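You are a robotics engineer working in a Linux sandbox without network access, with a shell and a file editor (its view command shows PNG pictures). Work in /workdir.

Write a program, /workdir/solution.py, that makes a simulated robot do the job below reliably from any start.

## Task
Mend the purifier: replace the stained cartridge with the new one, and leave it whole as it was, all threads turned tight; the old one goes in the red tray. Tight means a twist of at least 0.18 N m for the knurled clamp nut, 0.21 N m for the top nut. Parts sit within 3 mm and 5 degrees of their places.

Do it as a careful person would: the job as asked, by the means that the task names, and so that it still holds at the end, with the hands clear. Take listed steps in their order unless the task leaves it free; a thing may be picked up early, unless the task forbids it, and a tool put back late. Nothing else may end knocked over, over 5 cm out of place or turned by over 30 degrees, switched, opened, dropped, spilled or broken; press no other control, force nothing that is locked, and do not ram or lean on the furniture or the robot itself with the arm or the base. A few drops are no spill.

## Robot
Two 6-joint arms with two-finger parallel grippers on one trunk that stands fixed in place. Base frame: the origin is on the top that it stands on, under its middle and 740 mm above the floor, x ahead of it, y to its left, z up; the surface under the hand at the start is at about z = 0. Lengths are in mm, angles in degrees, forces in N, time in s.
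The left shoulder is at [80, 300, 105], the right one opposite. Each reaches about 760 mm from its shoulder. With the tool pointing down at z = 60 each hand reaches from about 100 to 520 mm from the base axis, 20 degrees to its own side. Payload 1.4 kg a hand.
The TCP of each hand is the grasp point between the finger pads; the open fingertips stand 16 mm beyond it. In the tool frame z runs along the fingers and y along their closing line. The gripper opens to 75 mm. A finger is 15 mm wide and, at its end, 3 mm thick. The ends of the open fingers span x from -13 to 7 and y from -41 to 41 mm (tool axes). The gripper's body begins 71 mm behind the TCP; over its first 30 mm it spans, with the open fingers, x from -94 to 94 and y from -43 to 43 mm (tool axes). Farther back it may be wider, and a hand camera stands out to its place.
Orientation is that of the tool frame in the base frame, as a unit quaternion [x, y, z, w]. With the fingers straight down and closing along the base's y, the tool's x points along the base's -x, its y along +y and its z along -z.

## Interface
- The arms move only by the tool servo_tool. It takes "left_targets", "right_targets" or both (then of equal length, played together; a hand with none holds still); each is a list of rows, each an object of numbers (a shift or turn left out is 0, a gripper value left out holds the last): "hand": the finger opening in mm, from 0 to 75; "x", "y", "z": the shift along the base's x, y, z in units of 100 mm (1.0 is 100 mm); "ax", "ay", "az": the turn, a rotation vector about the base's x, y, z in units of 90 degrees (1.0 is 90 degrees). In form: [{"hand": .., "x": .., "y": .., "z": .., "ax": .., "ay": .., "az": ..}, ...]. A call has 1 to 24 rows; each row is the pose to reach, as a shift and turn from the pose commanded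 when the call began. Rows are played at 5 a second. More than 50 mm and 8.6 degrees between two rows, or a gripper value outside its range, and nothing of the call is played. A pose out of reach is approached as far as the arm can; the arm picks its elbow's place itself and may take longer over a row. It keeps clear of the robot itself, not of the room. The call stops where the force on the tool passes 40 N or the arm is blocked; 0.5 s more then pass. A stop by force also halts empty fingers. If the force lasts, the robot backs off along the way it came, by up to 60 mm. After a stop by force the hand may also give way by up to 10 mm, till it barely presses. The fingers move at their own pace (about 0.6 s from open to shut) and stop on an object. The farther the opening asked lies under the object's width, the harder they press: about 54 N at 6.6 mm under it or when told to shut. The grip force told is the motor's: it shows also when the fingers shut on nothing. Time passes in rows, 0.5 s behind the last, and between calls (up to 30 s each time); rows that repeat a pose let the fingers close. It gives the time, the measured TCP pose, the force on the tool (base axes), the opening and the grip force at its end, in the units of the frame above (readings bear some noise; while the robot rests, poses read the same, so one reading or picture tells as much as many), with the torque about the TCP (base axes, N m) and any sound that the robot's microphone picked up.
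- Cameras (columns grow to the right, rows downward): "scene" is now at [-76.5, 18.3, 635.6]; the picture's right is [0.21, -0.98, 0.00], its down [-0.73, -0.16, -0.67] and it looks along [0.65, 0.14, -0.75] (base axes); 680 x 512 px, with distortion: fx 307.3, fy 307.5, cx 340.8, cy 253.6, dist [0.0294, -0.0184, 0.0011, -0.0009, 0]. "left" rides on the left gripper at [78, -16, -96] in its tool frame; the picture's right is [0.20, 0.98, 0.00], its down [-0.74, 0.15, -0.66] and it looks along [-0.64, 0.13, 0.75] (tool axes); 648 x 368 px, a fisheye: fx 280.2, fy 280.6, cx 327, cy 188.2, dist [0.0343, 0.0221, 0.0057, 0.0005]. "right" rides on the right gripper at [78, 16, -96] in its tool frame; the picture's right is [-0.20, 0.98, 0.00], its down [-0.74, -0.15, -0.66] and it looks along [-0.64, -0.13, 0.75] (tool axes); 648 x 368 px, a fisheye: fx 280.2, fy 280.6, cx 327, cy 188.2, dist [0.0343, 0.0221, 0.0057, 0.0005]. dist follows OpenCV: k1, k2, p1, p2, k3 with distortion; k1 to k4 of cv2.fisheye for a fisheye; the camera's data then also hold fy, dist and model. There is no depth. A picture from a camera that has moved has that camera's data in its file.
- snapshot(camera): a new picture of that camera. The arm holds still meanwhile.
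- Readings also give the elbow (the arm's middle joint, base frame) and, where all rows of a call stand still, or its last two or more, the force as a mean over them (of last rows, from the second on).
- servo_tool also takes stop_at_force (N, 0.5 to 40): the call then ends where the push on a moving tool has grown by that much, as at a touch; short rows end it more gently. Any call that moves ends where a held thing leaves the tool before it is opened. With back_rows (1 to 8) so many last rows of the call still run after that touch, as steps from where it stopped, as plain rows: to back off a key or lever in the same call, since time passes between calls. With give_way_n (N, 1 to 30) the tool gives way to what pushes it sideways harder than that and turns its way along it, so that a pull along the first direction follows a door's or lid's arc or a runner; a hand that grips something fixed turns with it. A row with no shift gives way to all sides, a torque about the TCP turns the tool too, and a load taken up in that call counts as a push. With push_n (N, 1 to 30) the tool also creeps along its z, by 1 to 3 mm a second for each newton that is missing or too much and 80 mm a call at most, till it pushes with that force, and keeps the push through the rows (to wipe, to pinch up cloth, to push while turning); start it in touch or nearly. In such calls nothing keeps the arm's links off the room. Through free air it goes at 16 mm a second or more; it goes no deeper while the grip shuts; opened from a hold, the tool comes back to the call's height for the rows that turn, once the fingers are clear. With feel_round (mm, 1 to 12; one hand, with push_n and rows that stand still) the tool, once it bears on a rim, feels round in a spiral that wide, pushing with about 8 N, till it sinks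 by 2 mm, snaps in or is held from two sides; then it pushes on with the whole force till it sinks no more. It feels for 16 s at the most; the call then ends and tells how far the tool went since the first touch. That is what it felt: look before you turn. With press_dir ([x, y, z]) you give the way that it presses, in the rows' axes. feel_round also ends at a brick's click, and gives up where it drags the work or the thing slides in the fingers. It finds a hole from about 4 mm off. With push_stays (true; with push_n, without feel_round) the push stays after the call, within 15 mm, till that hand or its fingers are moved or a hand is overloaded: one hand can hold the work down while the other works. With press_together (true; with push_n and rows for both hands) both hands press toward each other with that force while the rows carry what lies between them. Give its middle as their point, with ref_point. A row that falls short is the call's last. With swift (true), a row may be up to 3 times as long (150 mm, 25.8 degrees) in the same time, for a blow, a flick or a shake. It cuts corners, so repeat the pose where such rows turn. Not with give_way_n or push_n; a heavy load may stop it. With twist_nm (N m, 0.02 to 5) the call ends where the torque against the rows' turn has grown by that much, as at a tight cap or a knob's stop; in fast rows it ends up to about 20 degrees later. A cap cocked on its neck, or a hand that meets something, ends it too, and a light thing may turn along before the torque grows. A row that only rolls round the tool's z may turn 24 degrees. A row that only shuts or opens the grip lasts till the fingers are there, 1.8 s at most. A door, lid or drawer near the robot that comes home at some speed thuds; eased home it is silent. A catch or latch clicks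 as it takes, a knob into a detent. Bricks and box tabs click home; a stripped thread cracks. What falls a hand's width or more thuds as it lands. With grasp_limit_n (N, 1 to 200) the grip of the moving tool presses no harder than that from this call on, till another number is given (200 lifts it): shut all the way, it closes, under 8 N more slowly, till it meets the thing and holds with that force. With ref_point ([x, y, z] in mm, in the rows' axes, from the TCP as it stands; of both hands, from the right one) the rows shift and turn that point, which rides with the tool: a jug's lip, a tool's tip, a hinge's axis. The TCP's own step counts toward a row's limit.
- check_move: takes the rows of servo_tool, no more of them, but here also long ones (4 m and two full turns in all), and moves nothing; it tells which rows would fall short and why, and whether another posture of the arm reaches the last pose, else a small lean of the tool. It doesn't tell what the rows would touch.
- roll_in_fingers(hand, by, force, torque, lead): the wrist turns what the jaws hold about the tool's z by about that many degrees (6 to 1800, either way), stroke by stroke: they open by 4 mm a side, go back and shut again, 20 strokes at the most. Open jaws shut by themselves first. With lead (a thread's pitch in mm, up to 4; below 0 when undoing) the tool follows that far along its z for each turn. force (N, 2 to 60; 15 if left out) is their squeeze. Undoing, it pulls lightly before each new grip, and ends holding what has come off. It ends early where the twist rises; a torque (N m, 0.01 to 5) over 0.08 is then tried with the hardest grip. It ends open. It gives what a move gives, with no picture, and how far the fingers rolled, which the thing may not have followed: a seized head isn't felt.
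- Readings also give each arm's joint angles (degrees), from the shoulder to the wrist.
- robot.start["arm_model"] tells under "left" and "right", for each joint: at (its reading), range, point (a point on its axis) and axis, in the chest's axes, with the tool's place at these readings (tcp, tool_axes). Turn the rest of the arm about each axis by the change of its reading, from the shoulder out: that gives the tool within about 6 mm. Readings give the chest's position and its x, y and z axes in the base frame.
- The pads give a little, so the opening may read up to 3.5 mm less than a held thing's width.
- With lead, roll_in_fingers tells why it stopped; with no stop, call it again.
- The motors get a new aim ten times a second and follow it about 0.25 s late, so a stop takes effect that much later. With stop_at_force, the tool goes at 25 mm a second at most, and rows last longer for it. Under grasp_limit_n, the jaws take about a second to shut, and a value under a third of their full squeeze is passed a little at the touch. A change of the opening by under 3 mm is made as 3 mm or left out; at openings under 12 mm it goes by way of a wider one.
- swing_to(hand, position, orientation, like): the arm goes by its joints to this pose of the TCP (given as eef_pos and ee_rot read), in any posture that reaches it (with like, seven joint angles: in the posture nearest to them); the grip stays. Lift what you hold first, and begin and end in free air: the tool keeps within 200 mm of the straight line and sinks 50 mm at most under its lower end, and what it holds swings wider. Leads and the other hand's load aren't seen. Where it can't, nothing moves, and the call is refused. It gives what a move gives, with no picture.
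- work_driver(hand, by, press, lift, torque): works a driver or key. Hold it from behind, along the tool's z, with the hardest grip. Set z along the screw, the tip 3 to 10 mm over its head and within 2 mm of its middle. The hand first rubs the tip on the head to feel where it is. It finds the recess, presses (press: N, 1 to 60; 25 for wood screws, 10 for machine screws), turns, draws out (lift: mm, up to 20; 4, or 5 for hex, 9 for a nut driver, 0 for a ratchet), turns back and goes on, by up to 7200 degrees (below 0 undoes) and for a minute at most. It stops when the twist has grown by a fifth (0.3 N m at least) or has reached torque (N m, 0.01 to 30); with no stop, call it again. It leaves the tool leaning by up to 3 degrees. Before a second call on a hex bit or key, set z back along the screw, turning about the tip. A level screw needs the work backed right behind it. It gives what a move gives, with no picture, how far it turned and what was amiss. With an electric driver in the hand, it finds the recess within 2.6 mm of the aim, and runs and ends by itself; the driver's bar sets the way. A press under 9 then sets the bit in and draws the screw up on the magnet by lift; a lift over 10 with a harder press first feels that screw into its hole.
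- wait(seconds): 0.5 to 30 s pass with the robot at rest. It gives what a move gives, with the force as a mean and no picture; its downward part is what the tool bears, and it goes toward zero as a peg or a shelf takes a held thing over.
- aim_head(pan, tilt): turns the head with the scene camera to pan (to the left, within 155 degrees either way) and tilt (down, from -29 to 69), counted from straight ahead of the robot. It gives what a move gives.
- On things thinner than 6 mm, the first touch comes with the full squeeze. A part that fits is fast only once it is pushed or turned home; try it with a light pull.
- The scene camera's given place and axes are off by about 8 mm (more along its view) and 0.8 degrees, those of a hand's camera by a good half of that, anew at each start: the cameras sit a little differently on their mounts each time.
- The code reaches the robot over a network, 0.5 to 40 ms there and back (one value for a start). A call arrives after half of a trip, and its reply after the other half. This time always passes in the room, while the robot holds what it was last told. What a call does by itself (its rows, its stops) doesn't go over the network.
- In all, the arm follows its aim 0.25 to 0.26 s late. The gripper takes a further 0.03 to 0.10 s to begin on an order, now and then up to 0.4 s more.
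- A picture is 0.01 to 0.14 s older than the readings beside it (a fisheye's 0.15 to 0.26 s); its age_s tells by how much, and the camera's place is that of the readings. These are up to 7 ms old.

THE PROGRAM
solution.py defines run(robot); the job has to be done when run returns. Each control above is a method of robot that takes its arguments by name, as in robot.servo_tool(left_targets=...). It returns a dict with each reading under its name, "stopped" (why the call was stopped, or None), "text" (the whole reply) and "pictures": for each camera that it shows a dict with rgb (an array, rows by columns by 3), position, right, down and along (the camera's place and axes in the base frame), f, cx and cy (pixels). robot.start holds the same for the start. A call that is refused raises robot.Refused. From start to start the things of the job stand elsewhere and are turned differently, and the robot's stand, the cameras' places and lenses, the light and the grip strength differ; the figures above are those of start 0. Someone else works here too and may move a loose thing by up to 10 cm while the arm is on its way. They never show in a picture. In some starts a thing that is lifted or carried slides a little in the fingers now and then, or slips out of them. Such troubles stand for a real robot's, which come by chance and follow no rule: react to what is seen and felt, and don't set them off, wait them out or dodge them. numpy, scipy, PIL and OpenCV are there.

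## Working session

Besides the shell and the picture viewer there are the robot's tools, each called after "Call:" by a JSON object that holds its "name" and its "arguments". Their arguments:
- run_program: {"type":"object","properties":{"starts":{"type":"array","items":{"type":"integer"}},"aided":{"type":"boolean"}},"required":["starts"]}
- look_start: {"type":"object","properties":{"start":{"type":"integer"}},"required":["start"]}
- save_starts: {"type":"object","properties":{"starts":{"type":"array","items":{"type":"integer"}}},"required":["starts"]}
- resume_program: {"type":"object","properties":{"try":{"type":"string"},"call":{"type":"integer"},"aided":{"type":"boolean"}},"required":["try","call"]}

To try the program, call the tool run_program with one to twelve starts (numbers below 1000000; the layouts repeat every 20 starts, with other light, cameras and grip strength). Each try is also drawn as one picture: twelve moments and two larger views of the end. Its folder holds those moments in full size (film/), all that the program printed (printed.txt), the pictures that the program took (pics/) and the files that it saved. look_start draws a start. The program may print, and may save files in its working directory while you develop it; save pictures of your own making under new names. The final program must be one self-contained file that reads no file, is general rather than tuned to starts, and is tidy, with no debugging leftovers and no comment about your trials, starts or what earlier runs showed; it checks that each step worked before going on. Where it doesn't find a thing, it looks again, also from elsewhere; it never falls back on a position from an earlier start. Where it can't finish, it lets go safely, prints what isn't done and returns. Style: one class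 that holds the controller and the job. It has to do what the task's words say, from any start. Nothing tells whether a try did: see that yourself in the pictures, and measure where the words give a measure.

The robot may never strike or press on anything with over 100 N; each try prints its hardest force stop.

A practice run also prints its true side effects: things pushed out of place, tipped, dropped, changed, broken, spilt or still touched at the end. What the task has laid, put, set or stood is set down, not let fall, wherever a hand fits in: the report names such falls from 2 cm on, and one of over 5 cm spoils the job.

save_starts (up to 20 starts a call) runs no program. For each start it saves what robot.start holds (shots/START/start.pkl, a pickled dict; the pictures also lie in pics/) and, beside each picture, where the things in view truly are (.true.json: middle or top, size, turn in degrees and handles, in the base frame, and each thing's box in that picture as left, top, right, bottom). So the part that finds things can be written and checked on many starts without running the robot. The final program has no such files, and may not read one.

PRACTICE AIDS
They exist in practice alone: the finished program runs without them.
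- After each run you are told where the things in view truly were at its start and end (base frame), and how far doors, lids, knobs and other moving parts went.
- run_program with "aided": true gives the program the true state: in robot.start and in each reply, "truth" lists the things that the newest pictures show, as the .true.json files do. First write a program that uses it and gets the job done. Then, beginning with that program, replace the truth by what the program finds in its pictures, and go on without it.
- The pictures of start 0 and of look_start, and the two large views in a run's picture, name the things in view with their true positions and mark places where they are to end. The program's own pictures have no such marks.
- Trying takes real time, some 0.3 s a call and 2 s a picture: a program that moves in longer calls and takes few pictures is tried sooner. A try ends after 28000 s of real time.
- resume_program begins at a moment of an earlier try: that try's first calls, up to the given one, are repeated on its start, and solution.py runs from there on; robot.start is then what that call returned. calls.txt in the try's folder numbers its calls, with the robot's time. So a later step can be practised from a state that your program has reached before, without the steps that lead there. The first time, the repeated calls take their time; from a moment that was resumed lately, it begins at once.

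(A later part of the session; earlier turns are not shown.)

```bash
cd /workdir/src; cat a_head.py b_things.py e_arm.py
```

```text
"""Replace the stained cartridge of a water purifier with a two-armed robot.

The purifier is a stack on a rod: cartridge, pressure disc, clamp nut, housing, top nut.
The parts come off one by one and are parked on the table, the old cartridge goes in the
red tray, and the stack is rebuilt round the new one.

The arms' readings are millimetres and degrees off, so every step is aimed by the hand's
camera: models of the things are fitted to the edges in its pictures, and each sight of
the purifier also refines a model of that arm's error.

Lengths are in mm and angles in degrees. A pose is a 4 x 4 matrix in the base frame.
"""
from itertools import product
from types import SimpleNamespace as Record

import cv2
import numpy as np
from numpy.linalg import inv, norm
from scipy.spatial.transform import Rotation


# ---------------------------------------------------------------- geometry

UP = np.array([0.0, 0.0, 1.0])


def unit(vectors):
    return vectors / (norm(vectors, axis=-1, keepdims=True) + 1e-12)


def wrapped(angle):
    return (angle + 180) % 360 - 180


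def bearing(vector):
    return np.degrees(np.arctan2(vector[1], vector[0]))


def pose(position=(0, 0, 0), turn=(0, 0, 0)):
    """The pose with this position and rotation vector."""
    result = np.eye(4)
    result[:3, :3] = cv2.Rodrigues(np.radians(np.asarray(turn, float)))[0]
    result[:3, 3] = position
    return result


def turn_of(transform):
    return Rotation.from_matrix(transform[:3, :3]).as_rotvec(degrees=True)


def moved(transform, points):
    return np.asarray(points) @ transform[:3, :3].T + transform[:3, 3]


def nudged(transform, change, pivot):
    """Shift by change[:3] and turn by change[3:] about the pivot."""
    return pose(pivot + change[:3], change[3:]) @ pose(-pivot) @ transform


def tilt_of(transform):
    return np.degrees(np.arccos(np.clip(transform[2, 2], -1, 1)))


def circle(radius, height, count=48):
    angles = np.linspace(0, 2 * np.pi, count, endpoint=False)
    return np.c_[radius * np.cos(angles), radius * np.sin(angles), np.full(count, height)]


def cylinder(radius, low, high, colour, fillet=0.0, rims=(), bore=-np.inf):
    """A solid is a convex core swollen by a fillet. rims: the radii of sharp edges on its faces."""
    inner = radius - fillet

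    def distance(points):
        off_axis = np.hypot(points[..., 0], points[..., 1])
        across = np.maximum(off_axis - inner, bore - off_axis)
        along = np.abs(points[..., 2] - (low + high) / 2) - (high - low) / 2 + fillet
        outside = np.hypot(np.maximum(across, 0), np.maximum(along, 0))
        return outside + np.minimum(np.maximum(across, along), 0) - fillet

    core = np.vstack([circle(inner, low + fillet), circle(inner, high - fillet)])
    rims = [(circle(size, height, 24), facing) for size in rims for height, facing in ((high, UP), (low, -UP))]
    return Record(core=core, fillet=fillet, colour=colour, distance=distance, rims=rims)


def box(low, high, colour, fillet=0.0):
    low, high = np.array(low, float) + fillet, np.array(high, float) - fillet

    def distance(points):
        beyond = np.maximum(low - points, points - high)
        return norm(np.maximum(beyond, 0), axis=-1) + np.minimum(beyond.max(-1), 0) - fillet

    core = np.array(np.meshgrid(*zip(low, high))).reshape(3, -1).T
    return Record(core=core, fillet=fillet, colour=colour, distance=distance, rims=[])


def raised(solid, height):
    offset = height * UP
    return Record(core=solid.core + offset, fillet=solid.fillet, colour=solid.colour,
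                  distance=lambda points: solid.distance(points - offset),
                  rims=[(rim + offset, facing) for rim, facing in solid.rims])


# ---------------------------------------------------------------- the things

def cartridge(colour):
    return [cylinder(21.15, 28.4, 35, "blue", rims=(6.2, 21.15)), cylinder(20.9, -28.4, 28.4, colour),
            cylinder(21.15, -35, -28.4, "blue", rims=(6.2, 21.15))]


def part(solids, radius, height, seat, grip, width, ledges=(), lead=0.0):
    """A part's origin is its middle. seat: the height of its underside in the purifier; grip: how far
    under its top it is gripped; width: what the fingers then read; ledges: other heights of its underside
    where it can rest on the rod; lead: the pitch of its thread."""
    return Record(solids=solids, radius=radius, height=height, seat=seat, grip=grip, width=width, ledges=ledges,
                  lead=lead)


PARTS = {
    "top nut": part([cylinder(16.45, -9, 9, "blue", 1.5)], 16, 18, 134, 4.5, 30.5, [140], lead=1.0),
    "housing": part([cylinder(29, -55, 55, "black", rims=(4, 29))], 29, 110, 24, 30, 57, [30, 38]),
    "clamp nut": part([cylinder(13.15, -7, 7, "brass", rims=(4.2, 13.15))], 13, 14, 106, 2, 24, [113], lead=1.25),
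    "disc": part([cylinder(20.1, -6.3, 6, "orange", rims=(4.7, 20.1))], 20, 12, 94, 0, 36.5, [102, 118]),
    "old cartridge": part(cartridge("table"), 21, 70, 24, 18, 38, [32]),
    "new cartridge": part(cartridge("white"), 21, 70, 24, 18, 38, [32]),
}
ORDER = ["new cartridge", "disc", "clamp nut", "housing", "top nut"]
# These go on with one end up only.
HANDED = ["clamp nut", "housing", "top nut"]
ROD_TIP = 144.0
THREAD_TURNS = 5.8
MOST_SETBACKS = 12
# The twist, in N m, that both nuts are tightened with.
TWIST = 0.3
# The foot stands loose: the variance of x, y and yaw that a piece of work on it adds.
DRIFT = np.diag([0.7, 0.7, 0.5]) ** 2
FOOT = box([-69.3, -56.15, 0], [69.3, 56.15, 22.8], "white", 9.1)
FRAME = [FOOT, cylinder(35.5, 22, 29.5, None, bore=31), cylinder(5.7, 22, 31, "blue", 1.5),
         cylinder(3.9, 30, 117, None, 1.0), cylinder(2.65, 113, ROD_TIP, None, 1.3)]
# The foot's outline doesn't tell on which of two corners the spout stands.
SPOUTS = {1: box([45, 25, 0], [100, 55, 112], None), -1: box([-100, -55, 0], [-45, -25, 112], None)}
SPOUT_FOOT = np.vstack([circle(4, 23.5, 16), circle(8, 23.5, 16)]) + [52, 39, 0]
TRAY, TRAY_FLOOR = [box([-65, -55, 0], [65, 55, 34], "red", 8)], 4.0
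TRAY_WALLS = [box([x0, y0, 0], [x1, y1, 32], None)
              for x0, y0, x1, y1 in ((-65, -55, -60, 55), (60, -55, 65, 55), (-65, -55, 65, -50), (-65, 50, 65, 55))]
BOARD = [box([-45, -45, 0], [45, 45, 8], "wood", 1), cylinder(6, 8, 20, None)]
LEAFLET, LEAFLET_LEAN = [box([0, -240, 0], [5, 240, 330], "white")], 36.0
BEHIND_LEAFLET = [box([0, -240, -150], [200, 240, 330], None)]
MAST = [cylinder(52, 0, 30, None), cylinder(35, 0, 700, None)]
ARM_BASE = [cylinder(98, 0, 100, None), cylinder(55, 0, 160, None)]


def skin_of(name):
    """Points all over a part's round side."""
    size = PARTS[name]
    return np.vstack([circle(size.radius, height, 16) for height in np.linspace(-0.5, 0.5, 7) * size.height])


def seated(name):
    """The solids of a part at its place in the purifier."""
    return [raised(solid, PARTS[name].seat + PARTS[name].height / 2) for solid in PARTS[name].solids]


# ---------------------------------------------------------------- the hands

HANDS = ("left", "right")
# The ways to travel, lowest first: the height to rise to, and whether to draw the hand in.
ROUTES = [(0, False), (150, False), (210, False), (280, False), (290, True)]
ANY_PITCH = (20, 32, 44, 50, 5, -20, -40)
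# How far a part is pushed that can't be gripped where it is.
PUSH = 45
GRIP_POINT = np.array([-1.5, 0.0, 7.0])
MOUNTS = {"left": pose([78.3, -16.2, -96.1], [-34.38, -27.93, 74.69]),
          "right": pose([78.3, 16.2, -96.1], [-29.5, -36.25, 96.82])}
# Half hidden by the fingers, a held part is fitted this much too near to the camera.
HELD_DEPTH = 1.0
# Corners of a finger's outline in tool axes; y counts outward from its pad.
FINGER_BACK = np.array([[6.4, 0.2, 14.2], [7.2, 2.75, 14.2], [7.2, 7.6, -13.3], [7.4, 23.3, -51.4]])
FINGER_FRONT = np.array([[6.4, 0.2, 14.2], [-4.6, -0.15, 13.15], [-32.9, 0.95, -18.6]])


def finger_distance(points, opening):
    """About how far points in tool axes lie outside the fingers and the gripper's body."""
    x, y, z = points[..., 0], np.abs(points[..., 1]) - opening / 2, points[..., 2]
    thickness = np.interp(z, [-70, -51, -13.3, 14.2], [25, 23.3, 7.6, 2.7])
    finger = np.max([z - 14.2, x - 7.2, 0.75 * (0.89 * (z - 13.2) - 4.6 - x), -y, y - thickness], axis=0)
    return np.minimum(finger, np.max([z + 68, x - 25, np.abs(points[..., 1]) - 65], axis=0))


# ---------------------------------------------------------------- the arms

JOINTS = [0, 1, 3, 4, 5, 6]
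# An arm's error is a sum of joint offsets, sag of four joints, an offset of the tool, an offset
# of the base, and play that holds only near the present posture. These are their deviations.
PLAY = np.array([0.8, 0.8, 0.8, 0.3, 0.3, 0.3])
BACKLASH = 0.4
ERROR_SPREAD = np.r_[0.7, 0.7, 0.7, 1.5, 1.5, 2.5, [0.6] * 4, [1.5] * 3, [0.4] * 3, 12, 12, 2, 1.5, PLAY]


def make_arm(start, hand):
    model, chest = start["arm_model"][hand], np.array(start["chest position"])
    tool = pose(np.array(model["tcp"]) + chest)
    tool[:3, :3] = Rotation.from_matrix(np.array(model["tool_axes"]).T).as_matrix()
    points = np.array(model["point"])[JOINTS] + chest
    return Record(rest=np.array(model["at"])[JOINTS], limits=np.array(model["range"])[JOINTS], tool=tool,
                  points=points, axes=unit(np.array(model["axis"])[JOINTS]), base=points[0] * [1, 1, 0],
                  side=1 if hand == "left" else -1, mount=MOUNTS[hand], joints=np.array(model["at"])[JOINTS],
                  error=np.zeros(len(ERROR_SPREAD)), doubt=np.diag(ERROR_SPREAD ** 2))


def forward(arm, joints):
    """The tool's pose at these joint angles, with a point on each joint's axis and that axis."""
    chain, points, axes = np.eye(4), np.empty((6, 3)), np.empty((6, 3))
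    for k, (point, axis, angle) in enumerate(zip(arm.points, arm.axes, joints - arm.rest)):
        points[k], axes[k] = chain[:3, :3] @ point + chain[:3, 3], chain[:3, :3] @ axis
        step = pose(point, axis * angle)
        step[:3, 3] -= step[:3, :3] @ point
        chain = chain @ step
    return chain @ arm.tool, points, axes


def error_slopes(tool, points, axes):
    """How each term of the arm's error shifts and turns the tool; the first six are the joints'."""
    slopes = np.zeros((6, len(ERROR_SPREAD)))
    slopes[:3, :6], slopes[3:, :6] = np.radians(np.cross(axes, tool[:3, 3] - points)).T, axes.T
    levers = tool[:3, 3] - 100 * tool[:3, 2] - points
    load = axes[:, 1] * levers[:, 0] - axes[:, 0] * levers[:, 1]
    slopes[:, 6:10] = slopes[:, 1:5] * load[1:5] / [300, 300, 100, 100]
    slopes[:3, 10:13] = slopes[3:, 13:16] = tool[:3, :3]
    slopes[:3, 16:19], slopes[:, 20:] = np.eye(3), np.eye(6)
    slopes[[0, 1, 5], 19] = np.radians(-tool[1, 3]), np.radians(tool[0, 3] - 280), 1
    return slopes


def true_tool(arm, joints):
    """Where the tool is believed to be at these joint readings, with the error and its slopes."""
    tool, points, axes = forward(arm, joints)
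    slopes = error_slopes(tool, points, axes)
    error = slopes[:, :-6] @ arm.error[:-6] + play_kept(joints - arm.joints) * arm.error[-6:]
    return Record(pose=nudged(tool, error, tool[:3, 3]), error=error, slopes=slopes, points=points)


def solve_joints(arm, target, guess=None, margin=2.0):
    """The joint readings that truly put the tool at the target, or None if it is out of reach."""
    facing = -arm.side * bearing(target[:3, 3] - arm.base)
    joints = np.array([facing, 0, 90, 60, 90, 0] if guess is None else guess, float)
    weights = np.array([1, 1, 1, 3.5, 3.5, 3.5])
    for _ in range(16):
        tool = true_tool(arm, joints)
        turn = np.degrees(cv2.Rodrigues(target[:3, :3] @ tool.pose[:3, :3].T)[0][:, 0])
        miss = weights * np.r_[target[:3, 3] - tool.pose[:3, 3], turn]
        if norm(miss) < 0.2:
            room = np.minimum(joints - arm.limits[:, 0], arm.limits[:, 1] - joints)
            return joints if room.min() > margin else None
        slopes = weights[:, None] * tool.slopes[:, :6]
        step = np.linalg.solve(slopes.T @ slopes + 0.01 * np.eye(6), slopes.T @ miss)
        joints += step * min(1, 35 / np.abs(step).max())
    return None


def play_kept(travel):
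    """The play found in one posture says less the farther the joints turn from it."""
    return np.exp(-norm(travel) / 40)


def track_joints(arm, joints):
    kept = np.r_[np.ones(len(arm.error) - 6), np.full(6, play_kept(joints - arm.joints))]
    arm.joints, arm.error = joints, arm.error * kept
    arm.doubt = arm.doubt * np.outer(kept, kept) + np.diag((1 - kept ** 2) * ERROR_SPREAD ** 2)


def share_of(fit, prior, slopes, doubt):
    """A Kalman update: the part of a fit's change that falls to one of its causes, and the doubt left of it."""
    gain = doubt @ slopes.T @ inv(prior)
    return gain @ fit.change, doubt - gain @ (prior - fit.covariance) @ gain.T


def hand_pose(point, heading, pitch):
    """The tool with its grip point here, its fingers down and leaning by pitch toward the heading."""
    return pose(point, [0, 0, heading]) @ pose(turn=[0, 180 - pitch, 0]) @ pose(-GRIP_POINT)


def heading_of(tool):
    return bearing(tool[:3, 1]) - 90


def pitch_of(tool):
    return np.degrees(np.arctan2(-tool[2, 0], -tool[2, 2]))


def grip_of(name, pitch):
    """The pose in tool axes of an upright part that is gripped at this pitch."""
    return inv(hand_pose((PARTS[name].height / 2 - PARTS[name].grip) * UP, 0, pitch))


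def holding_upright(grip, middle, heading):
    """The tool's pose that has a part with this grip upright with its middle here."""
    return pose(middle, [0, 0, heading - heading_of(inv(grip))]) @ inv(grip)


def wide_for(name):
    return min(75.0, 2 * PARTS[name].radius + 22)


def lifted(transform, height):
    return pose(height * UP) @ transform


def hand_spheres(arm, opening):
    """Spheres (x, y, z, radius) that cover the hand: those of the fingertips, and those of the rest."""
    finger = np.array([[0, 1, 4, 6], [-3, 2, -3, 9], [-8, 4, -20, 12], [-26, 4, -24, 10], [-6, 12, -48, 15],
                       [-42, 9, -50, 14], [-78, 10, -72, 15]]) + [0, opening / 2, 0, 0]
    fingers = np.stack([finger, finger * [1, -1, 1, 1]], 1).reshape(-1, 4)
    body = [[x, y, -88, 20] for x in (-74, -35, 5) for y in (-45, 0, 45)]
    body += [[0, 0, -135, 36], [0, 0, -185, 42], [45, 0, -125, 22], [84, -17 * arm.side, -104, 30]]
    return fingers[:6], np.vstack([fingers[6:], body])


def headroom(tool, spheres):
    """How far the spheres stay above the table."""
    return np.min(moved(tool, spheres[:, :3])[:, 2] - spheres[:, 3])


def stand_in(arm, name, grip, lying=False):
    """The grip on an upright stand-in for a part that is to be set down.

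    With that on the table, the part is as nearly upright, or lying, as the table lets the hand come."""
    size, sense, spheres = PARTS[name], np.sign(pitch_of(inv(grip))), hand_spheres(arm, wide_for(name))[1]
    standing, level = range(0, 21, 2), range(90, 69, -2)
    for tilt in (*level, *standing) if lying else (*standing, *level):
        height = size.radius * np.sin(np.radians(tilt)) + size.height / 2 * np.cos(np.radians(tilt))
        result = grip @ pose(turn=-sense * tilt * grip[1, :3]) @ pose((size.height / 2 - height) * UP)
        if headroom(lifted(inv(result), size.height / 2), spheres) > 8:
            return result
    return grip


def clearances(tools, spheres, obstacles):
    """For each of the tool's poses, how far the spheres stay from the obstacles."""
    centres = np.array([moved(tool, spheres[:, :3]) for tool in tools])
    gaps = [solid.distance(local) for placed, solids in obstacles for local in [moved(inv(placed), centres)]
            for solid in solids]
    return (np.min(gaps, axis=0) - spheres[:, 3]).min(1)


def backed_off(arm, tool, way, thing):
    """The tool drawn back against the way till, with its fingers shut, it can be lowered beside the thing."""
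    spheres = np.vstack(hand_spheres(arm, 0))
    swept = np.vstack([spheres + np.r_[rise * tool[2, :3], 0] for rise in range(0, 41, 8)])
    tools = [pose(-back * way) @ tool for back in range(0, 130, 2)]
    touching = np.flatnonzero(clearances(tools[:-1], swept, [thing]) < 3)
    return tools[touching.max(initial=-1) + 1]


def steps_between(first, last, length, angle):
    """Poses on the straight way from the first to the last, no farther apart than length and angle."""
    shift, turn = last[:3, 3] - first[:3, 3], turn_of(last @ inv(first))
    count = int(max(norm(shift) / length, norm(turn) / angle)) + 1
    return [nudged(first, np.r_[shift, turn] * k / count, first[:3, 3]) for k in range(1, count + 1)]


def joint_steps(arm, first, last, length, angle):
    """Like steps_between, along the straight way in joint angles."""
    count = 1
    while True:
        tools = [true_tool(arm, joints).pose for joints in np.linspace(first, last, count + 1)]
        excess = max(max(norm(b[:3, 3] - a[:3, 3]) / length, norm(turn_of(b @ inv(a))) / angle)
                     for a, b in zip(tools, tools[1:]))
        if excess <= 1:
            return tools[1:]
        count = int(count * excess) + 1
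```

```bash
cd /workdir/src; cat f_class.py
```

```text
# ---------------------------------------------------------------- the job

class Mender:
    """Drives the robot through the job. A step that goes wrong raises RuntimeError and is tried again."""

    def __init__(self, robot):
        self.robot, self.reading = robot, dict(robot.start)
        self.arms = {hand: make_arm(robot.start, hand) for hand in HANDS}
        self.aims = {hand: self.read_pose(hand) for hand in HANDS}
        self.purifier = self.tray = self.board = self.leaflet = self.held = self.dropped = self.retried = None
        self.drift, self.spout_ends = np.zeros((3, 3)), list(SPOUTS)
        self.stack, self.above_seat = ["old cartridge", *ORDER[1:]], 0.0
        self.loose, self.fitted, self.missed, self.tumbled, self.upside_down = {}, [], [], [], None
        self.spots, self.margins = np.zeros((0, 3)), np.zeros(0)
        self.surveyed, self.mapped, self.repeats = False, False, 0

    # ------------------------------------------------------------ moving

    def call(self, control, **arguments):
        reply = getattr(self.robot, control)(**arguments)
        self.reading.update(reply)
        for hand, arm in self.arms.items():
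            track_joints(arm, np.array(self.reading[hand + "_joint angles"])[JOINTS])
        return reply

    def read_pose(self, hand):
        result = pose(self.reading[hand + "_eef_pos"])
        result[:3, :3] = Rotation.from_quat(self.reading[hand + "_ee_rot"]).as_matrix()
        return result

    def opening(self, hand):
        return self.reading[hand + "_gripper_width"]

    def load_of(self, hand):
        return self.held if self.held and self.held.hand == hand else None

    def tool(self, hand):
        """Where the hand truly is, as far as known."""
        arm, read = self.arms[hand], self.read_pose(hand)
        return nudged(read, true_tool(arm, arm.joints).error, read[:3, 3])

    def play(self, hand, targets, openings=None, touching=False, **options):
        """Pass through these true poses, one a row; openings maps rows to finger openings.

        A hand that is touching something is off its aim, so its rows count from the aim, not the reading."""
        arm, joints = self.arms[hand], self.arms[hand].joints
        aims = []
        for target in targets:
            joints = solve_joints(arm, target, joints, margin=-3)
            if joints is None:
                raise RuntimeError(f"the {hand} hand can't reach")
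            aims.append(nudged(target, -true_tool(arm, joints).error, target[:3, 3]))
        origin = self.aims[hand] if touching else self.read_pose(hand)
        for first in range(0, len(aims), 24):
            rows = []
            for index, aim in enumerate(aims[first:first + 24], first):
                change = np.r_[(aim[:3, 3] - origin[:3, 3]) / 100, turn_of(aim @ inv(origin)) / 90]
                rows.append(dict(zip(("x", "y", "z", "ax", "ay", "az"), change.tolist())))
                if openings and index in openings:
                    rows[-1]["hand"] = float(openings[index])
            reply = self.call("servo_tool", **{hand + "_targets": rows}, **options)
            origin = self.aims[hand] = self.read_pose(hand) if reply["stopped"] else aim
            self.check_hold(hand, reply["stopped"] or "")
            if reply["stopped"]:
                return reply["stopped"]
        return None

    def check_hold(self, hand, stop):
        held = self.load_of(hand)
        if held and ("left the tool" in stop or self.opening(hand) < PARTS[held.name].width - 5):
            self.held, self.dropped = None, Record(name=held.name, hand=hand, pose=self.tool(hand) @ held.grip)
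            raise RuntimeError(f"the {held.name} slipped out of the fingers")

    def slide(self, hand, target, step=25.0, **options):
        """Go straight to the target by so many mm a row."""
        return self.play(hand, [*steps_between(self.tool(hand), target, step, 6), target], **options)

    def lift(self, hand, height):
        """Go straight up by this much, or as far as the arm reaches."""
        arm, tool = self.arms[hand], self.tool(hand)
        while height > 0 and solve_joints(arm, lifted(tool, height), arm.joints, margin=-1) is None:
            height -= 4
        return self.slide(hand, lifted(tool, max(height, 0)), 12)

    def settle(self, hand, target, tolerance=0.6):
        """Go straight to the target through free air, and make up for the arm's sag."""
        for _ in range(3):
            miss = inv(target) @ self.tool(hand)
            if norm(miss[:3, 3]) < tolerance and norm(turn_of(miss)) < tolerance:
                break
            if self.slide(hand, target):
                raise RuntimeError(f"the {hand} hand was stopped")

    def trim(self, hand, axes=1):
        """Let the free hand's later aims make up for half of its present miss along and about these axes."""
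        aim, read = self.aims[hand], self.read_pose(hand)
        miss = np.r_[read[:3, 3] - aim[:3, 3], turn_of(read @ inv(aim))]
        self.aims[hand] = nudged(aim, np.clip(miss, -2, 2) * axes / 2, aim[:3, 3])

    def set_fingers(self, hand, opening, **options):
        self.call("servo_tool", **{hand + "_targets": [{"hand": float(opening)}]}, **options)

    def obstacles(self, hand, ignored=()):
        """What this hand must keep clear of; ignored may name loose parts, the "stack" and the "tray"."""
        other = self.tool("right" if hand == "left" else "left")
        things = [(np.eye(4), MAST), (other, [box([-95, -65, -230], [110, 65, 15], None)]),
                  (pose(self.arms[hand].base), ARM_BASE)]
        things += [(placed, PARTS[name].solids) for name, placed in self.loose.items() if name not in ignored]
        if self.purifier is not None:
            radius = max((PARTS[name].radius for name in self.stack), default=0)
            top = max((PARTS[name].seat + PARTS[name].height for name in self.stack), default=30) + self.above_seat
            tower = [] if "stack" in ignored else [cylinder(radius + 1, 0, top, None), cylinder(6, 0, ROD_TIP, None)]
            things.append((self.purifier, [FOOT, *(SPOUTS[end] for end in self.spout_ends), *tower]))
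        if self.tray is not None and "tray" not in ignored:
            things.append((self.tray, TRAY_WALLS))
        if self.board is not None:
            things.append((self.board, BOARD))
        if self.leaflet is not None:
            things.append((self.leaflet, BEHIND_LEAFLET))
        return things

    def room(self, hand, tools, opening, ignored=(), load=None):
        """For each pose, the gap between the hand with its load and the things round it."""
        tips, rest = hand_spheres(self.arms[hand], opening)
        spheres = np.vstack([tips, rest])
        if load:
            points = moved(load.grip, np.vstack([solid.core[::6] for solid in PARTS[load.name].solids]))
            spheres = np.vstack([spheres, np.c_[points, np.zeros(len(points))]])
        above_table = [3 * (headroom(tool, rest) - 6) for tool in tools]
        return np.minimum(clearances(tools, spheres, self.obstacles(hand, ignored)), above_table)

    def waypoints(self, hand, tool, joints, height, draw_in):
        """Joint angles that rise from this pose toward the height, and then perhaps draw the hand in."""
        arm, points = self.arms[hand], [joints]
        for rise in np.arange(20, height - tool[2, 3] + 20, 20):
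            higher = solve_joints(arm, lifted(tool, rise), points[-1])
            if higher is None:
                break
            points = [joints, higher]
        if draw_in:
            outward = tool[:3, 3] * [1, 1, 0] - arm.base
            place = arm.base + unit(outward) * np.clip(norm(outward), 260, 330) + height * UP
            points.append(solve_joints(arm, hand_pose(place, bearing(outward), 38)))
        return [point for point in points if point is not None]

    def leave_rod(self, hand):
        """If the fingers or their load are round the rod, lift them straight off it."""
        for slack in (6, 6, 6, 9 if self.load_of(hand) else 25):
            tool = self.tool(hand)
            if self.purifier is None or norm(tool[:2, 3] - self.purifier[:2, 3]) > 35:
                return
            lowest = self.underside() if self.load_of(hand) else tool[2, 3] - 18
            rise = self.purifier_top() + 10 - lowest
            if rise < slack:
                return
            if self.lift(hand, rise):
                break
        raise RuntimeError(f"the {hand} hand is caught on the rod")

    def purifier_top(self):
        return 152 + self.above_seat if "top nut" in self.stack else ROD_TIP

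    def travel(self, hand, goal, opening=None):
        """Go to the goal by the lowest route that keeps clear of everything."""
        self.leave_rod(hand)
        arm, start = self.arms[hand], self.tool(hand)
        end = solve_joints(arm, goal, margin=0)
        if end is None:
            raise RuntimeError(f"the {hand} hand can't reach")
        load, routes = self.load_of(hand), []
        for height, draw_in in ROUTES[2 * (self.repeats % 3):]:
            route = self.waypoints(hand, start, arm.joints, height, draw_in)
            route += self.waypoints(hand, goal, end, height, draw_in)[::-1]
            tools = [start] + [tool for a, b in zip(route, route[1:]) for tool in joint_steps(arm, a, b, 15, 8)]
            gaps = self.room(hand, tools, max(opening or 0, self.opening(hand)), load=load)
            way = np.r_[0, np.cumsum([norm(b[:3, 3] - a[:3, 3]) for a, b in zip(tools, tools[1:])])]
            wanted = np.minimum(28, np.minimum(gaps[0] + 0.15 * way, gaps[-1] + 0.15 * (way[-1] - way)))
            routes.append((np.min(gaps - wanted), route))
            if routes[-1][0] > -2:
                break
        _, route = max(routes, key=lambda option: option[0])
        tools = [tool for a, b in zip(route, route[1:]) for tool in joint_steps(arm, a, b, 25 if load else 40, 7.5)]
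        if self.play(hand, [*tools, goal], None if opening is None else {0: opening}):
            raise RuntimeError(f"the {hand} hand was stopped on its way")
        self.settle(hand, goal, 3.0)
        if norm(self.tool(hand)[:3, 3] - goal[:3, 3]) > 8:
            raise RuntimeError(f"the {hand} hand fell short")

    def lookout(self, hand, azimuth=10.0, turn=0.0, reach=215.0):
        """A pose above everything from which the hand's camera overlooks the table."""
        arm = self.arms[hand]
        place = moved(pose(arm.base, [0, 0, arm.side * azimuth]), [reach, 0, 190])
        return hand_pose(place, arm.side * (azimuth + turn), 16 + (reach - 215) / 15)

    def rest(self, hand):
        if norm(self.tool(hand)[:3, 3] - self.lookout(hand)[:3, 3]) > 30:
            self.travel(hand, self.lookout(hand), None if self.load_of(hand) else 75)

    # ------------------------------------------------------------ seeing

    def look(self, camera):
        picture = self.call("snapshot", camera=camera)["pictures"][camera]
        if camera == "scene":
            return make_view(picture, given_pose(picture))
        tool = self.tool(camera)
        return make_view(picture, tool @ self.arms[camera].mount, tool, self.opening(camera))

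    def calibrate(self, hand):
        """Find how the camera sits on the hand from where the fingers show in its picture."""
        arm, fits = self.arms[hand], []
        for opening in (75, 45, 60):
            self.set_fingers(hand, opening)
            view = self.look(hand)
            edges = finger_edges(view)
            prior = spread([2.5, 2.5, 6], 0.3, view.pose)
            fit = fit_edges(view, lambda *_: edges, view.tool, prior, view.pose[:3, 3], (24, 12, 12, 8, 5, 3, 2, 2))
            if fit.support > 0.7:
                fits.append(inv(fit.pose) @ view.pose)
        if not fits:
            raise RuntimeError(f"the {hand} camera doesn't show the fingers")
        change = np.mean([np.r_[fit[:3, 3] - arm.mount[:3, 3], turn_of(fit @ inv(arm.mount))] for fit in fits], 0)
        arm.mount = nudged(arm.mount, change, arm.mount[:3, 3])

    def purifier_solids(self):
        """The solids of the purifier as it stands; a topmost part that is off its seat is left out."""
        names = self.stack[:-1] if self.above_seat else self.stack
        if "housing" in self.stack:
            return FRAME[:2] + FRAME[4:] + [solid for name in names[3:] for solid in seated(name)]
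        return FRAME + [solid for name in names for solid in seated(name)]

    def screens(self, view, ignored=()):
        """The known things that may hide others in this view."""
        things = [(placed, PARTS[name].solids) for name, placed in self.loose.items() if name not in ignored]
        if self.purifier is not None and "stack" not in ignored:
            things.append((self.purifier, self.purifier_solids()))
        if self.leaflet is not None:
            things.append((self.leaflet, LEAFLET))
        if self.held and self.held.name not in ignored:
            things.append((self.tool(self.held.hand) @ self.held.grip, PARTS[self.held.name].solids))
        return things

    def sight_purifier(self, hand, view):
        """Correct the arm's error, the view's pose and the purifier's drift by where the purifier shows.

        Gives the number of edge points that agree, or 0 if it isn't made out."""
        arm, foot = self.arms[hand], self.purifier[:3, 3]
        arm.doubt[-6:-3, -6:-3] += BACKLASH ** 2 * np.eye(3)
        slopes, drifts = true_tool(arm, arm.joints).slopes, np.eye(6)[:, [0, 1, 5]]
        drifts[:3, 2] = np.radians(np.cross(UP, view.tool[:3, 3] - foot))
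        prior = slopes @ arm.doubt @ slopes.T + drifts @ self.drift @ drifts.T
        reach = 60 if np.trace(prior[:3, :3]) > 40 else 16
        screens = [screen for screen in self.screens(view, ["stack"])
                   if norm(screen[0][:2, 3] - view.pose[:2, 3]) < norm(foot[:2] - view.pose[:2, 3]) + 60]
        fit = fit_body(view, self.purifier_solids(), self.purifier, prior, screens, view.tool[:3, 3],
                       (reach, 12, 8, 5, 3, 2, 2))
        if fit.support < 0.5 or fit.count < (25 if fit.support > 0.7 and reach < 20 else 50):
            return 0
        correction, arm.doubt = share_of(fit, prior, -slopes, arm.doubt)
        (x, y, yaw), self.drift = share_of(fit, prior, drifts, self.drift)
        arm.error += correction
        self.purifier = nudged(self.purifier, np.array([x, y, 0, 0, 0, yaw]), foot)
        view.tool = self.tool(hand)
        view.pose = view.tool @ arm.mount
        return fit.count

    def spot_on_rod(self, name, view):
        """Whether the view shows the part on top of the others on the rod; notes how far above its seat."""
        size, cover = PARTS[name], cover_map(view, self.screens(view, ["stack", name]))
        seat, found = self.purifier @ pose((size.seat + size.height / 2) * UP), []
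        for height in (0, *np.subtract(size.ledges, size.seat)):
            fit = fit_body(view, size.solids, lifted(seat, height), spread([1, 1, 3], 1), [(self.purifier, FRAME)])
            likeness = resemblance(view, size.solids, fit.pose, cover)
            found.append((fit.support * (0.3 + 0.7 * likeness), fit.pose[2, 3] - seat[2, 3]))
        score, height = max(found)
        if score > 0.3:
            self.above_seat = height
        return score > 0.3

    def measure_grip(self, view):
        """Find how the held part now sits in the fingers: it may have slid down or swung."""
        held, pivot = self.held, moved(view.tool, GRIP_POINT)

        def fitted(slid, swing, doubt, reach):
            start = nudged(view.tool @ held.grip, np.r_[-slid * UP, swing * view.tool[:3, 1]], pivot)
            prior = spread([4, 1, 4], [1, doubt, 1], view.tool)
            return fit_body(view, PARTS[held.name].solids, start, prior, (), pivot, (reach, 6, 6, 4, 3, 2, 2))

        best = fitted(0, 0, 1.5, 6)
        needed = 1.25 * best.count
        for swing, slid in product((0, -14, 14, -28, 28), (0, 7, 14, 21, -7)):
            if best.support > 0.8:
                break
            fit = fitted(slid, swing, 6 if swing else 2.5, 12)
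            if fit.support > 0.62 and fit.count > needed:
                best, needed = fit, fit.count
        if best.support > 0.4:
            held.grip = inv(view.tool) @ pose(HELD_DEPTH * unit(best.pose[:3, 3] - view.pose[:3, 3])) @ best.pose
        return best.support

    def over_table(self, point):
        """Whether a thing could be here: not off the table, in the robot or behind the leaflet."""
        point = point * [1, 1, 0]
        posts = [np.zeros(3), *(arm.base for arm in self.arms.values())]
        if not (-120 < point[0] < 660 and abs(point[1]) < 700) or norm(posts - point, axis=1).min() < 55:
            return False
        return self.leaflet is None or BEHIND_LEAFLET[0].distance(moved(inv(self.leaflet), point)) > -10

    def off_foot(self, point):
        """How far the point is beside the purifier's foot; negative if it is over it."""
        return FOOT.distance(moved(inv(self.purifier), [*point[:2], 11]))

    def floors(self, name=None):
        """What things may rest on: the table; for a part also the foot, and for a small one the stack."""
        floors = [Record(height=2, bears=self.over_table)]
        if name:
            floors.append(Record(height=23, bears=lambda point: self.off_foot(point) < 5))
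        if name and self.stack and PARTS[name].height < 20:
            top = PARTS[self.stack[-1]]
            floors.append(Record(height=top.seat + top.height + 3,
                                 bears=lambda point: norm(point[:2] - self.purifier[:2, 3]) < top.radius + 5))
        return floors

    def part_fits(self, name, view):
        """The poses that a loose part may have in this view, each with its score."""
        size, last = PARTS[name], self.loose.get(name)
        fits = find_body(view, size.solids, stances_of(name), self.floors(name), self.screens(view, [name]), last, True)
        for fit in fits:
            reversed_ends = last is not None and fit.pose[:3, 2] @ last[:3, 2] < 0
            fit.pose = at_rest(fit.pose @ pose(turn=[180 * reversed_ends, 0, 0]), abs(fit.pose[2, 2]) > 0.1)
            if last is not None and norm(fit.pose[:3, 3] - last[:3, 3]) < 12 and tilt_of(inv(last) @ fit.pose) < 45:
                fit.score += 0.15
            elif size.height < 2 * size.radius and tilt_of(fit.pose) > 45:
                fit.score *= 0.8
        return [fit for fit in fits if fit.support > 0.55 and fit.score > 0.45]

    def spot_part(self, name, view, least=0.0):
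        """Look for a loose part in this view and note where it is; least is the lowest score that counts."""
        fits = [fit for fit in self.part_fits(name, view) if fit.score > least]
        if fits:
            self.loose[name] = max(fits, key=lambda fit: fit.score).pose
        return bool(fits)

    def find_flat(self, solids, view, last=None):
        """The pose of a thing that stands flat on the table, or None."""
        fits = find_body(view, solids, FLAT_STANCES, self.floors(), self.screens(view), last)
        if not fits or fits[0].score < 0.55:
            return None
        return pose(fits[0].pose[:3, 3] * [1, 1, 0], [0, 0, bearing(fits[0].pose[:3, 0])])

    def spot_tray(self, view):
        found = self.find_flat(TRAY, view, self.tray)
        self.tray = self.tray if found is None else found
        return found is not None

    def spot_purifier(self, view):
        solids = [solid for name in self.stack[3:] for solid in seated(name)][::-1] + [FOOT]
        if "top nut" not in self.stack:
            solids = self.purifier_solids()
        fits = find_body(view, solids, FLAT_STANCES, self.floors())
        if not fits or fits[0].score < 0.55:
            return False
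        self.purifier = pose(fits[0].pose[:3, 3] * [1, 1, 0], [0, 0, bearing(fits[0].pose[:3, 0])])
        self.spout_ends = list(SPOUTS)
        return True

    def spot_spout(self, view):
        """If one of the two corners of the foot shows plain, the spout is on the other one."""
        for end in SPOUTS:
            patch = moved(self.purifier, SPOUT_FOOT * [end, end, 1])
            grey = sampled(view.image, pixels(view, patch)).mean(1)
            if unhidden(view, patch, self.screens(view)).all() and grey.std() < 0.045 * grey.mean():
                self.spout_ends = [-end]

    def viewpoints(self):
        """Views of the table from one place after another."""
        free = [hand for hand in HANDS if not self.load_of(hand)]
        for hand in free:
            self.rest(hand)
        yield from (self.look(camera) for camera in ("scene", *free))
        for pan in (25, -25, 0):
            self.call("aim_head", pan=pan, tilt=52)
            yield self.look("scene")
        for azimuth, turn in ((-25, 0), (-50, -30), (-30, 45), (35, 15), (10, -60)):
            for hand in free:
                lookout = self.lookout(hand, azimuth, turn)
                if solve_joints(self.arms[hand], lookout) is None:
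                    continue
                self.travel(hand, lookout, 75)
                view = self.look(hand)
                if self.purifier is not None:
                    self.sight_purifier(hand, view)
                yield view
                self.rest(hand)

    def seek(self, name, spot):
        if not any(spot(view) for view in self.viewpoints()):
            raise RuntimeError(f"the {name} is nowhere to be seen")

    def misses_at(self, placed):
        return sum(norm(placed[:2, 3] - place[:2]) < 30 for place in self.missed)

    def seek_part(self, name):
        """Look for a part all over the table, with less trust in the places where it has been missed."""
        found = []
        for view in self.viewpoints():
            found += [(fit.score - 0.2 * self.misses_at(fit.pose), fit.pose) for fit in self.part_fits(name, view)]
            if any(score > 0.6 for score, _ in found):
                break
        if not found:
            raise RuntimeError(f"the {name} is nowhere to be seen")
        self.loose[name] = max(found, key=lambda option: option[0])[1]

    def seek_purifier(self, hand):
        """Find the purifier again when it isn't where it was."""
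        self.seek("purifier", self.spot_purifier)
        self.drift = 200 * DRIFT
        self.face_purifier(hand)
        raise RuntimeError("the purifier was not where it was expected")

    def map_table(self):
        """Look over the table from above: where the things are, and the spots where it is bare."""
        for hand in HANDS:
            self.rest(hand)
        self.call("aim_head", pan=0, tilt=52)
        view = self.look("scene")
        if (leaflet := find_leaflet(view)) is not None:
            self.leaflet = leaflet
        for name in self.loose if self.surveyed else ["new cartridge"]:
            self.spot_part(name, view, 0.6)
        if (board := self.find_flat(BOARD, view, self.board)) is not None:
            self.board = board
        self.spot_tray(view)
        grid = np.stack([*np.mgrid[60:561:10, -540:541:10], np.zeros((51, 109))], -1)
        bare = cv2.medianBlur(bare_table(view, grid)[0].astype(np.uint8), 3)
        margins = 10 * cv2.distanceTransform(np.pad(bare, 1), cv2.DIST_L2, 5)[1:-1:2, 1:-1:2]
        self.spots, self.margins, self.mapped = grid[::2, ::2].reshape(-1, 3), margins.ravel(), True

    def survey(self):
        """Calibrate the hands and find the things of the job."""
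        self.call("aim_head", pan=0, tilt=52)
        for hand in HANDS:
            if self.tool(hand)[2, 3] < 150:
                self.slide(hand, pose([-70, 0, 25]) @ self.tool(hand), 35)
            self.travel(hand, self.lookout(hand))
            self.calibrate(hand)
        self.seek("purifier", self.spot_purifier)
        self.map_table()
        if self.tray is None:
            self.seek("red tray", self.spot_tray)
        if "new cartridge" not in self.loose:
            self.seek_part("new cartridge")
        for hand in HANDS:
            self.face_purifier(hand)
            self.rest(hand)
        self.surveyed = True

    def face_purifier(self, hand):
        """Take this hand's bearings on the purifier from a safe distance."""
        arm = self.arms[hand]
        toward = self.purifier[:3, 3] - arm.base
        for turn, back in ((0, 110), (20, 110), (-20, 60)):
            reach = np.clip(norm(toward) - back, 215, 330)
            self.travel(hand, self.lookout(hand, arm.side * bearing(toward), turn, reach))
            view = self.look(hand)
            if self.sight_purifier(hand, view):
                return self.spot_spout(view)
        raise RuntimeError(f"the {hand} camera doesn't make out the purifier")
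```

```bash
cd /workdir/src; cat g_handle.py
```

```text
    # ------------------------------------------------------------ planning

    def on_rod(self, name):
        """A place: where the part's middle is, how far it is lifted from there, and what it may be near."""
        size = PARTS[name]
        return Record(middle=self.purifier[:3, 3] + (size.seat + size.height / 2) * UP,
                      rise=ROD_TIP + 14 - size.seat, ignored=["stack", name], turning=size.lead > 0)

    def on_table(self, name, middle):
        return Record(middle=middle, rise=PARTS[name].grip + 32, ignored=[name], turning=False)

    def in_tray(self, name):
        return Record(middle=self.tray[:3, 3] + (TRAY_FLOOR + PARTS[name].height / 2) * UP,
                      rise=55, ignored=["tray", name], turning=False)

    def swing(self, hand, name, grip, middle, heading):
        """The headings between which the hand can turn a nut here."""
        arm, ends = self.arms[hand], []
        for sense in (-1, 1):
            joints, reached = None, heading
            for trial in heading + sense * np.arange(0, 81, 8):
                tool = holding_upright(grip, middle + 10 * UP, trial)
                joints = solve_joints(arm, tool, joints, margin=4)
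                if joints is None or self.room(hand, [lifted(tool, -10)], 45, ["stack", name])[0] < 10:
                    break
                reached = trial
            ends.append(reached)
        return ends

    def plan_place(self, hand, name, grip, place):
        """The best heading for having the part upright at the place: the tool's pose and a cost, or None."""
        arm, best = self.arms[hand], None
        outward = place.middle * [1, 1, 0] - arm.base
        favoured = bearing(outward) + (0, 40, -40)[self.repeats % 3]
        for offset in sorted(range(-165, 181, 15), key=abs) if norm(outward) < 620 else []:
            if best and best.cost < abs(offset) / 10:
                break
            tool = holding_upright(grip, place.middle, favoured + offset)
            if moved(tool, [0, 0, 100])[:2] @ unit(outward)[:2] < tool[:2, 3] @ unit(outward)[:2] - 45:
                continue
            joints = solve_joints(arm, tool, margin=4)
            if joints is None or solve_joints(arm, lifted(tool, place.rise), joints) is None:
                continue
            tools = [lifted(tool, rise) for rise in np.linspace(0, place.rise, 4)]
            gap = self.room(hand, tools, wide_for(name), place.ignored).min()
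            cost = abs(offset) / 10 + max(0, 30 - gap) ** 2 / 40
            if gap > 3 and (not best or cost < best.cost):
                best = Record(hand=hand, grip=grip, tool=tool, cost=cost)
        if best:
            best.cost += max(0, norm(outward) - 330) / 25
        if best and place.turning:
            first, last = self.swing(hand, name, grip, place.middle, heading_of(best.tool))
            best.cost += 2000 / (last - first + 1) - 12
        return best

    def plan_carry(self, name, *places, pitches=(20, 26, 32, 38, 44, 14)):
        """The hand, grip and tool pose at the first place that suit all the places best, or None."""
        options = []
        for hand in HANDS:
            for pitch in pitches:
                plans, cost = [], abs(pitch - pitches[0]) / 3
                for place in places:
                    if all(plans) and all(cost < option[0] for option in options):
                        plans.append(self.plan_place(hand, name, grip_of(name, pitch), place))
                        cost += plans[-1].cost if plans[-1] else np.inf
                if len(plans) == len(places) and all(plans):
                    options.append((cost, plans[0]))
        return min(options, key=lambda option: option[0])[1] if options else None

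    def grip_cost(self, hand, name, tool, opening, least=3):
        """What speaks against lowering the tool to here, at a loose part; infinite if it can't be done."""
        joints = solve_joints(self.arms[hand], tool, margin=4)
        if joints is None or solve_joints(self.arms[hand], lifted(tool, 70), joints) is None:
            return np.inf
        gap = self.room(hand, [lifted(tool, rise) for rise in (0, 25, 50)], opening, [name]).min()
        return max(0, 30 - gap) ** 2 / 40 + np.abs(joints[4:] - [90, 0]).sum() / 30 if gap > least else np.inf

    def crowding(self, hand, name, spots):
        """How cramped each spot of the table is for the part, how awkward for the hand, and the gap round it."""
        gaps = clearances([pose(spot + 15 * UP) for spot in spots], np.zeros((1, 4)), self.obstacles(hand, [name]))
        awkward = np.maximum(0, np.abs(norm(spots - self.arms[hand].base, axis=1) - 310) - 40) / 8
        return np.maximum(0, 100 + PARTS[name].radius - gaps) / 6, awkward, gaps

    def plan_parking(self, hand, name, grip, fetcher, lying):
        """A bare spot of the table for the part, clear of everything and handy for the hand that fetches it."""
        size, spots, grip = PARTS[name], self.spots, stand_in(self.arms[hand], name, grip, lying)
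        cramped, awkward, gaps = self.crowding(hand, name, spots)
        costs = cramped + awkward + (fetcher != hand) * self.crowding(fetcher, name, spots)[1]
        costs += np.maximum(0, 55 - self.margins) / 2 + norm(spots - self.purifier[:3, 3], axis=1) / 70
        usable = np.minimum(gaps - 10, self.margins) > size.radius + 15
        usable &= np.abs(norm(spots - self.arms[hand].base, axis=1) - 340) < 160
        best, least = None, np.inf
        for index in [k for k in np.argsort(costs) if usable[k]][:120]:
            if least < costs[index] + 2:
                break
            place = self.on_table(name, spots[index] + size.height / 2 * UP)
            plan = self.plan_place(hand, name, grip, place)
            if plan and lying:
                later = hand_pose(spots[index] + (size.radius + 2) * UP, heading_of(plan.tool), 38)
                plan.cost += self.grip_cost(hand, name, later, wide_for(name))
            if plan and plan.cost + costs[index] < least:
                least = plan.cost + costs[index]
                best = Record(place=place, tool=plan.tool, cost=least)
        return best

    def plan_standing(self, name, fetcher, pitches, lying):
        """A grip on a lying part from which a quarter turn about the closing line stands it up, or None.

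        With lying, the part is only to be moved to where there is room for that."""
        size, placed, options = PARTS[name], self.loose[name], []
        for hand, turn, pitch in product(HANDS, (180,) if name == self.upside_down else (180, 0), pitches):
            gripped = placed @ pose(turn=[0, turn, 0])
            point = moved(gripped, (size.height / 2 - size.grip) * UP) + 2 * UP
            tool = hand_pose(point, bearing(-pitch * gripped[:3, 2]), pitch)
            grip, cost = inv(tool) @ gripped, self.grip_cost(hand, name, tool, wide_for(name))
            if cost < np.inf and (parking := self.plan_parking(hand, name, grip, fetcher, lying)):
                options.append(Record(hand=hand, grip=grip, tool=tool, lying=lying, cost=cost + parking.cost))
        return min(options, key=lambda option: option.cost, default=None)

    def push_ways(self, name):
        """The ways in which a loose part has room to be pushed; those to the best places first."""
        placed, obstacles = self.loose[name], self.obstacles("left", [name]) + self.obstacles("right", [name])
        count = 4 if tilt_of(placed) > 45 else 12
        ways = moved(pose(turn=[0, 0, bearing(placed[:3, 2])]), circle(1, 0, count))
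        ends = placed[:3, 3] * [1, 1, 0] + PUSH * ways
        costs = np.min([sum(self.crowding(hand, name, ends)[:2]) for hand in HANDS], 0)
        costs += [10 * self.misses_at(pose(end)) for end in ends]
        for way in ways[np.argsort(costs)]:
            path = [pose(length * way) @ placed for length in np.linspace(0, PUSH, 5)]
            gaps = clearances(path, np.pad(skin_of(name), [(0, 0), (0, 1)]), obstacles)
            if gaps.min() > min(gaps[0], 5) - 4:
                yield way

    def plan_push(self, name, least):
        """How the shut fingers can get behind a loose part, as low as may be, and push it; or None."""
        placed, heights = self.loose[name], moved(self.loose[name], skin_of(name))[:, 2]
        levels = np.arange(heights.min() + 11, min(heights.min() + 50, heights.max() + 1), 6)
        for way, height in product(self.push_ways(name), levels):
            options = []
            for hand, heading, pitch in product(HANDS, range(0, 360, 30), (20, 38, 0, -25)):
                tool = hand_pose([*placed[:2, 3], height], heading, pitch)
                if solve_joints(self.arms[hand], tool) is not None:
                    tool = backed_off(self.arms[hand], tool, way, (placed, PARTS[name].solids))
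                    path = [pose(length * way) @ tool for length in (0, PUSH / 2, PUSH + 7)]
                    cost = sum(self.grip_cost(hand, name, step, 0, least) for step in path)
                    options += [Record(hand=hand, tool=tool, way=way, cost=cost)] if cost < np.inf else []
            if options:
                return min(options, key=lambda option: option.cost)
        return None

    # ------------------------------------------------------------ taking and setting down

    def begin(self, plan, rise, opening):
        """Bring the planned hand above its part; the other one makes way."""
        self.rest("right" if plan.hand == "left" else "left")
        self.travel(plan.hand, lifted(plan.tool, rise), opening)

    def shut(self, hand, name, grip, rise):
        """Grip the part and tell whether it is held; fingers that miss it are opened and lifted clear."""
        self.set_fingers(hand, 0)
        self.held = Record(name=name, hand=hand, grip=grip)
        if abs(self.opening(hand) - PARTS[name].width) > 4:
            self.let_go(rise)
        return self.held is not None

    def let_go(self, rise):
        """Open the fingers and lift them clear."""
        hand, name, self.held = self.held.hand, self.held.name, None
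        self.set_fingers(hand, wide_for(name))
        self.lift(hand, rise)

    def miss(self, name):
        """The part is not to be had where it was thought to be: look for it again."""
        self.missed.append(self.loose[name][:3, 3])
        self.seek_part(name)

    def close_in(self, name, plan, opening):
        """Bring the hand down to a loose part, looking on the way. False if it has to be planned anew."""
        hand, planned, rise = plan.hand, self.loose[name], PARTS[name].grip + 32
        self.begin(plan, rise, opening)
        for height, allowed in ((rise, 30), (0, 7)):
            before = self.loose[name]
            if not self.spot_part(name, self.look(hand)) and height and not self.misses_at(before):
                self.miss(name)
                return False
            change, target = inv(before) @ self.loose[name], self.loose[name] @ inv(planned) @ plan.tool
            blocked = height and self.room(hand, [target], opening, [name])[0] < -4
            if blocked or norm(change[:3, 3]) > allowed or tilt_of(change) > 15:
                self.lift(hand, rise - height)
                return False
            if height:
                self.settle(hand, lifted(target, height), 2.0)
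            self.settle(hand, target, 2.0 if height else 0.8)
        return True

    def take(self, name, plan):
        """Grip a loose part and lift it. False if it has to be planned anew."""
        hand, rise = plan.hand, PARTS[name].grip + 32
        if not self.close_in(name, plan, wide_for(name)):
            return False
        if not self.shut(hand, name, plan.grip, rise):
            self.miss(name)
            return False
        del self.loose[name]
        self.missed = []
        self.lift(hand, rise)
        self.measure_grip(self.look(hand))
        return True

    def push(self, name):
        """Push a loose part that can't be gripped to where it has more room, and see where it comes to rest."""
        plan = self.plan_push(name, 3) or self.plan_push(name, -2)
        if plan is None:
            self.miss(name)
        elif self.close_in(name, plan, 0):
            hand, start = plan.hand, self.tool(plan.hand)
            self.play(hand, [pose(length * plan.way) @ start for length in (*range(4, PUSH + 8, 4), PUSH - 8)])
            self.missed.append(self.loose[name][:3, 3])
            self.loose[name] = pose(PUSH * plan.way) @ self.loose[name]
            self.lift(hand, 70)
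            if not self.spot_part(name, self.look(hand)):
                self.seek_part(name)

    def press_down(self, hand, target, deepest):
        """Sink to the target and on till the hand stops following; how far above the target it bears."""
        for depth in np.arange(2, deepest + 1, 4):
            self.slide(hand, lifted(target, -depth), 4, touching=depth > 2)
            height = self.tool(hand)[2, 3] - target[2, 3]
            if height + depth > 2.5:
                return height
        return -np.inf

    def set_down(self, place, heading, lying=False):
        """Set the held part on the place, which it is already above, and let go."""
        hand, name = self.held.hand, self.held.name
        target = holding_upright(stand_in(self.arms[hand], name, self.held.grip, lying), place.middle, heading)
        self.settle(hand, lifted(target, 7), 1.5)
        if not -9 < self.press_down(hand, target, 12) < 9:
            self.lift(hand, place.rise)
            return False
        self.loose[name] = at_rest(self.tool(hand) @ self.held.grip)
        self.let_go(place.rise)
        return True

    def park(self, fetcher=None, lying=False):
        """Stand or lay the held part on a bare spot of the table."""
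        hand, name = self.held.hand, self.held.name
        for attempt in range(8):
            grip = self.held.grip
            plan = self.plan_parking(hand, name, grip, fetcher or hand, lying)
            plan = plan or self.plan_parking(hand, name, grip, fetcher or hand, lying := not lying)
            if plan is None:
                break
            self.travel(hand, lifted(plan.tool, plan.place.rise))
            view, spot = self.look(hand), plan.place.middle * [1, 1, 0]
            self.measure_grip(view)
            if attempt < 3 and tilt_of(inv(grip) @ self.held.grip) > 6:
                continue
            patch = spot + np.vstack([circle(radius, 0, 24) for radius in (10, 25, 40)])
            bare, seen = bare_table(view, patch, self.screens(view))
            if attempt > 4 or bare.sum() >= 0.85 * seen.sum() - 2:
                if self.set_down(plan.place, heading_of(plan.tool), lying):
                    return
            self.margins = np.minimum(self.margins, norm(self.spots - spot, axis=1) - 20)
        raise RuntimeError(f"there is no room to set the {name} down")

    def hand_for(self, name, place):
        plan = self.plan_carry(name, place)
        if plan is None:
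            raise RuntimeError(f"no hand can take the {name} to its place")
        return plan.hand

    def astray(self, name):
        """Whether a loose part lies on its side, or stands on or against the purifier."""
        return tilt_of(self.loose[name]) > 45 or self.off_foot(self.loose[name][:3, 3]) < PARTS[name].radius + 5

    def stand_up(self, name, destination):
        """Get a loose part to stand free; one that is upside down is laid down and stood on its other end."""
        for _ in range(10):
            if not self.astray(name) and name != self.upside_down:
                return
            source, fetcher = self.on_table(name, self.loose[name][:3, 3]), self.hand_for(name, destination)
            lying = tilt_of(self.loose[name]) > 45
            laying = name == self.upside_down and not lying
            if lying:
                plan = self.plan_standing(name, fetcher, (38, 44, -40, -46), False)
                plan = plan or self.plan_standing(name, fetcher, (20, 5, -20), True)
            else:
                plan = self.plan_carry(name, source, pitches=(48, 38, 32) if laying else ANY_PITCH)
            if plan is None:
                self.push(name)
            elif self.take(name, plan):
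                self.upside_down = name if laying else None
                self.park(fetcher, plan.lying if lying else laying)
        raise RuntimeError(f"the {name} could not be stood up")

    def pick_up(self, name, destination):
        """Get a loose part upright into a hand that can take it to the destination."""
        for _ in range(8):
            self.stand_up(name, destination)
            source = self.on_table(name, self.loose[name][:3, 3])
            direct = self.plan_carry(name, source, destination)
            plan = direct or self.plan_carry(name, source, pitches=ANY_PITCH)
            if plan is None:
                self.push(name)
            elif self.take(name, plan):
                if direct:
                    return
                self.park(self.hand_for(name, destination))
        raise RuntimeError(f"the {name} could not be picked up")

    def discard(self):
        """Stand the held part in the red tray, or park it for a hand that can."""
        hand, name = self.held.hand, self.held.name
        for _ in range(4):
            place = self.in_tray(name)
            plan = self.plan_place(hand, name, self.held.grip, place)
            if plan is None:
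                return self.park(self.hand_for(name, place))
            self.travel(hand, lifted(plan.tool, place.rise))
            view = self.look(hand)
            self.measure_grip(view)
            if not self.spot_tray(view):
                self.seek("red tray", self.spot_tray)
            elif norm(self.in_tray(name).middle - place.middle) < 25:
                if self.set_down(self.in_tray(name), heading_of(plan.tool)):
                    return self.spot_part(name, self.look(hand)) or self.seek_part(name)
        raise RuntimeError(f"the {name} could not be set in the tray")
```

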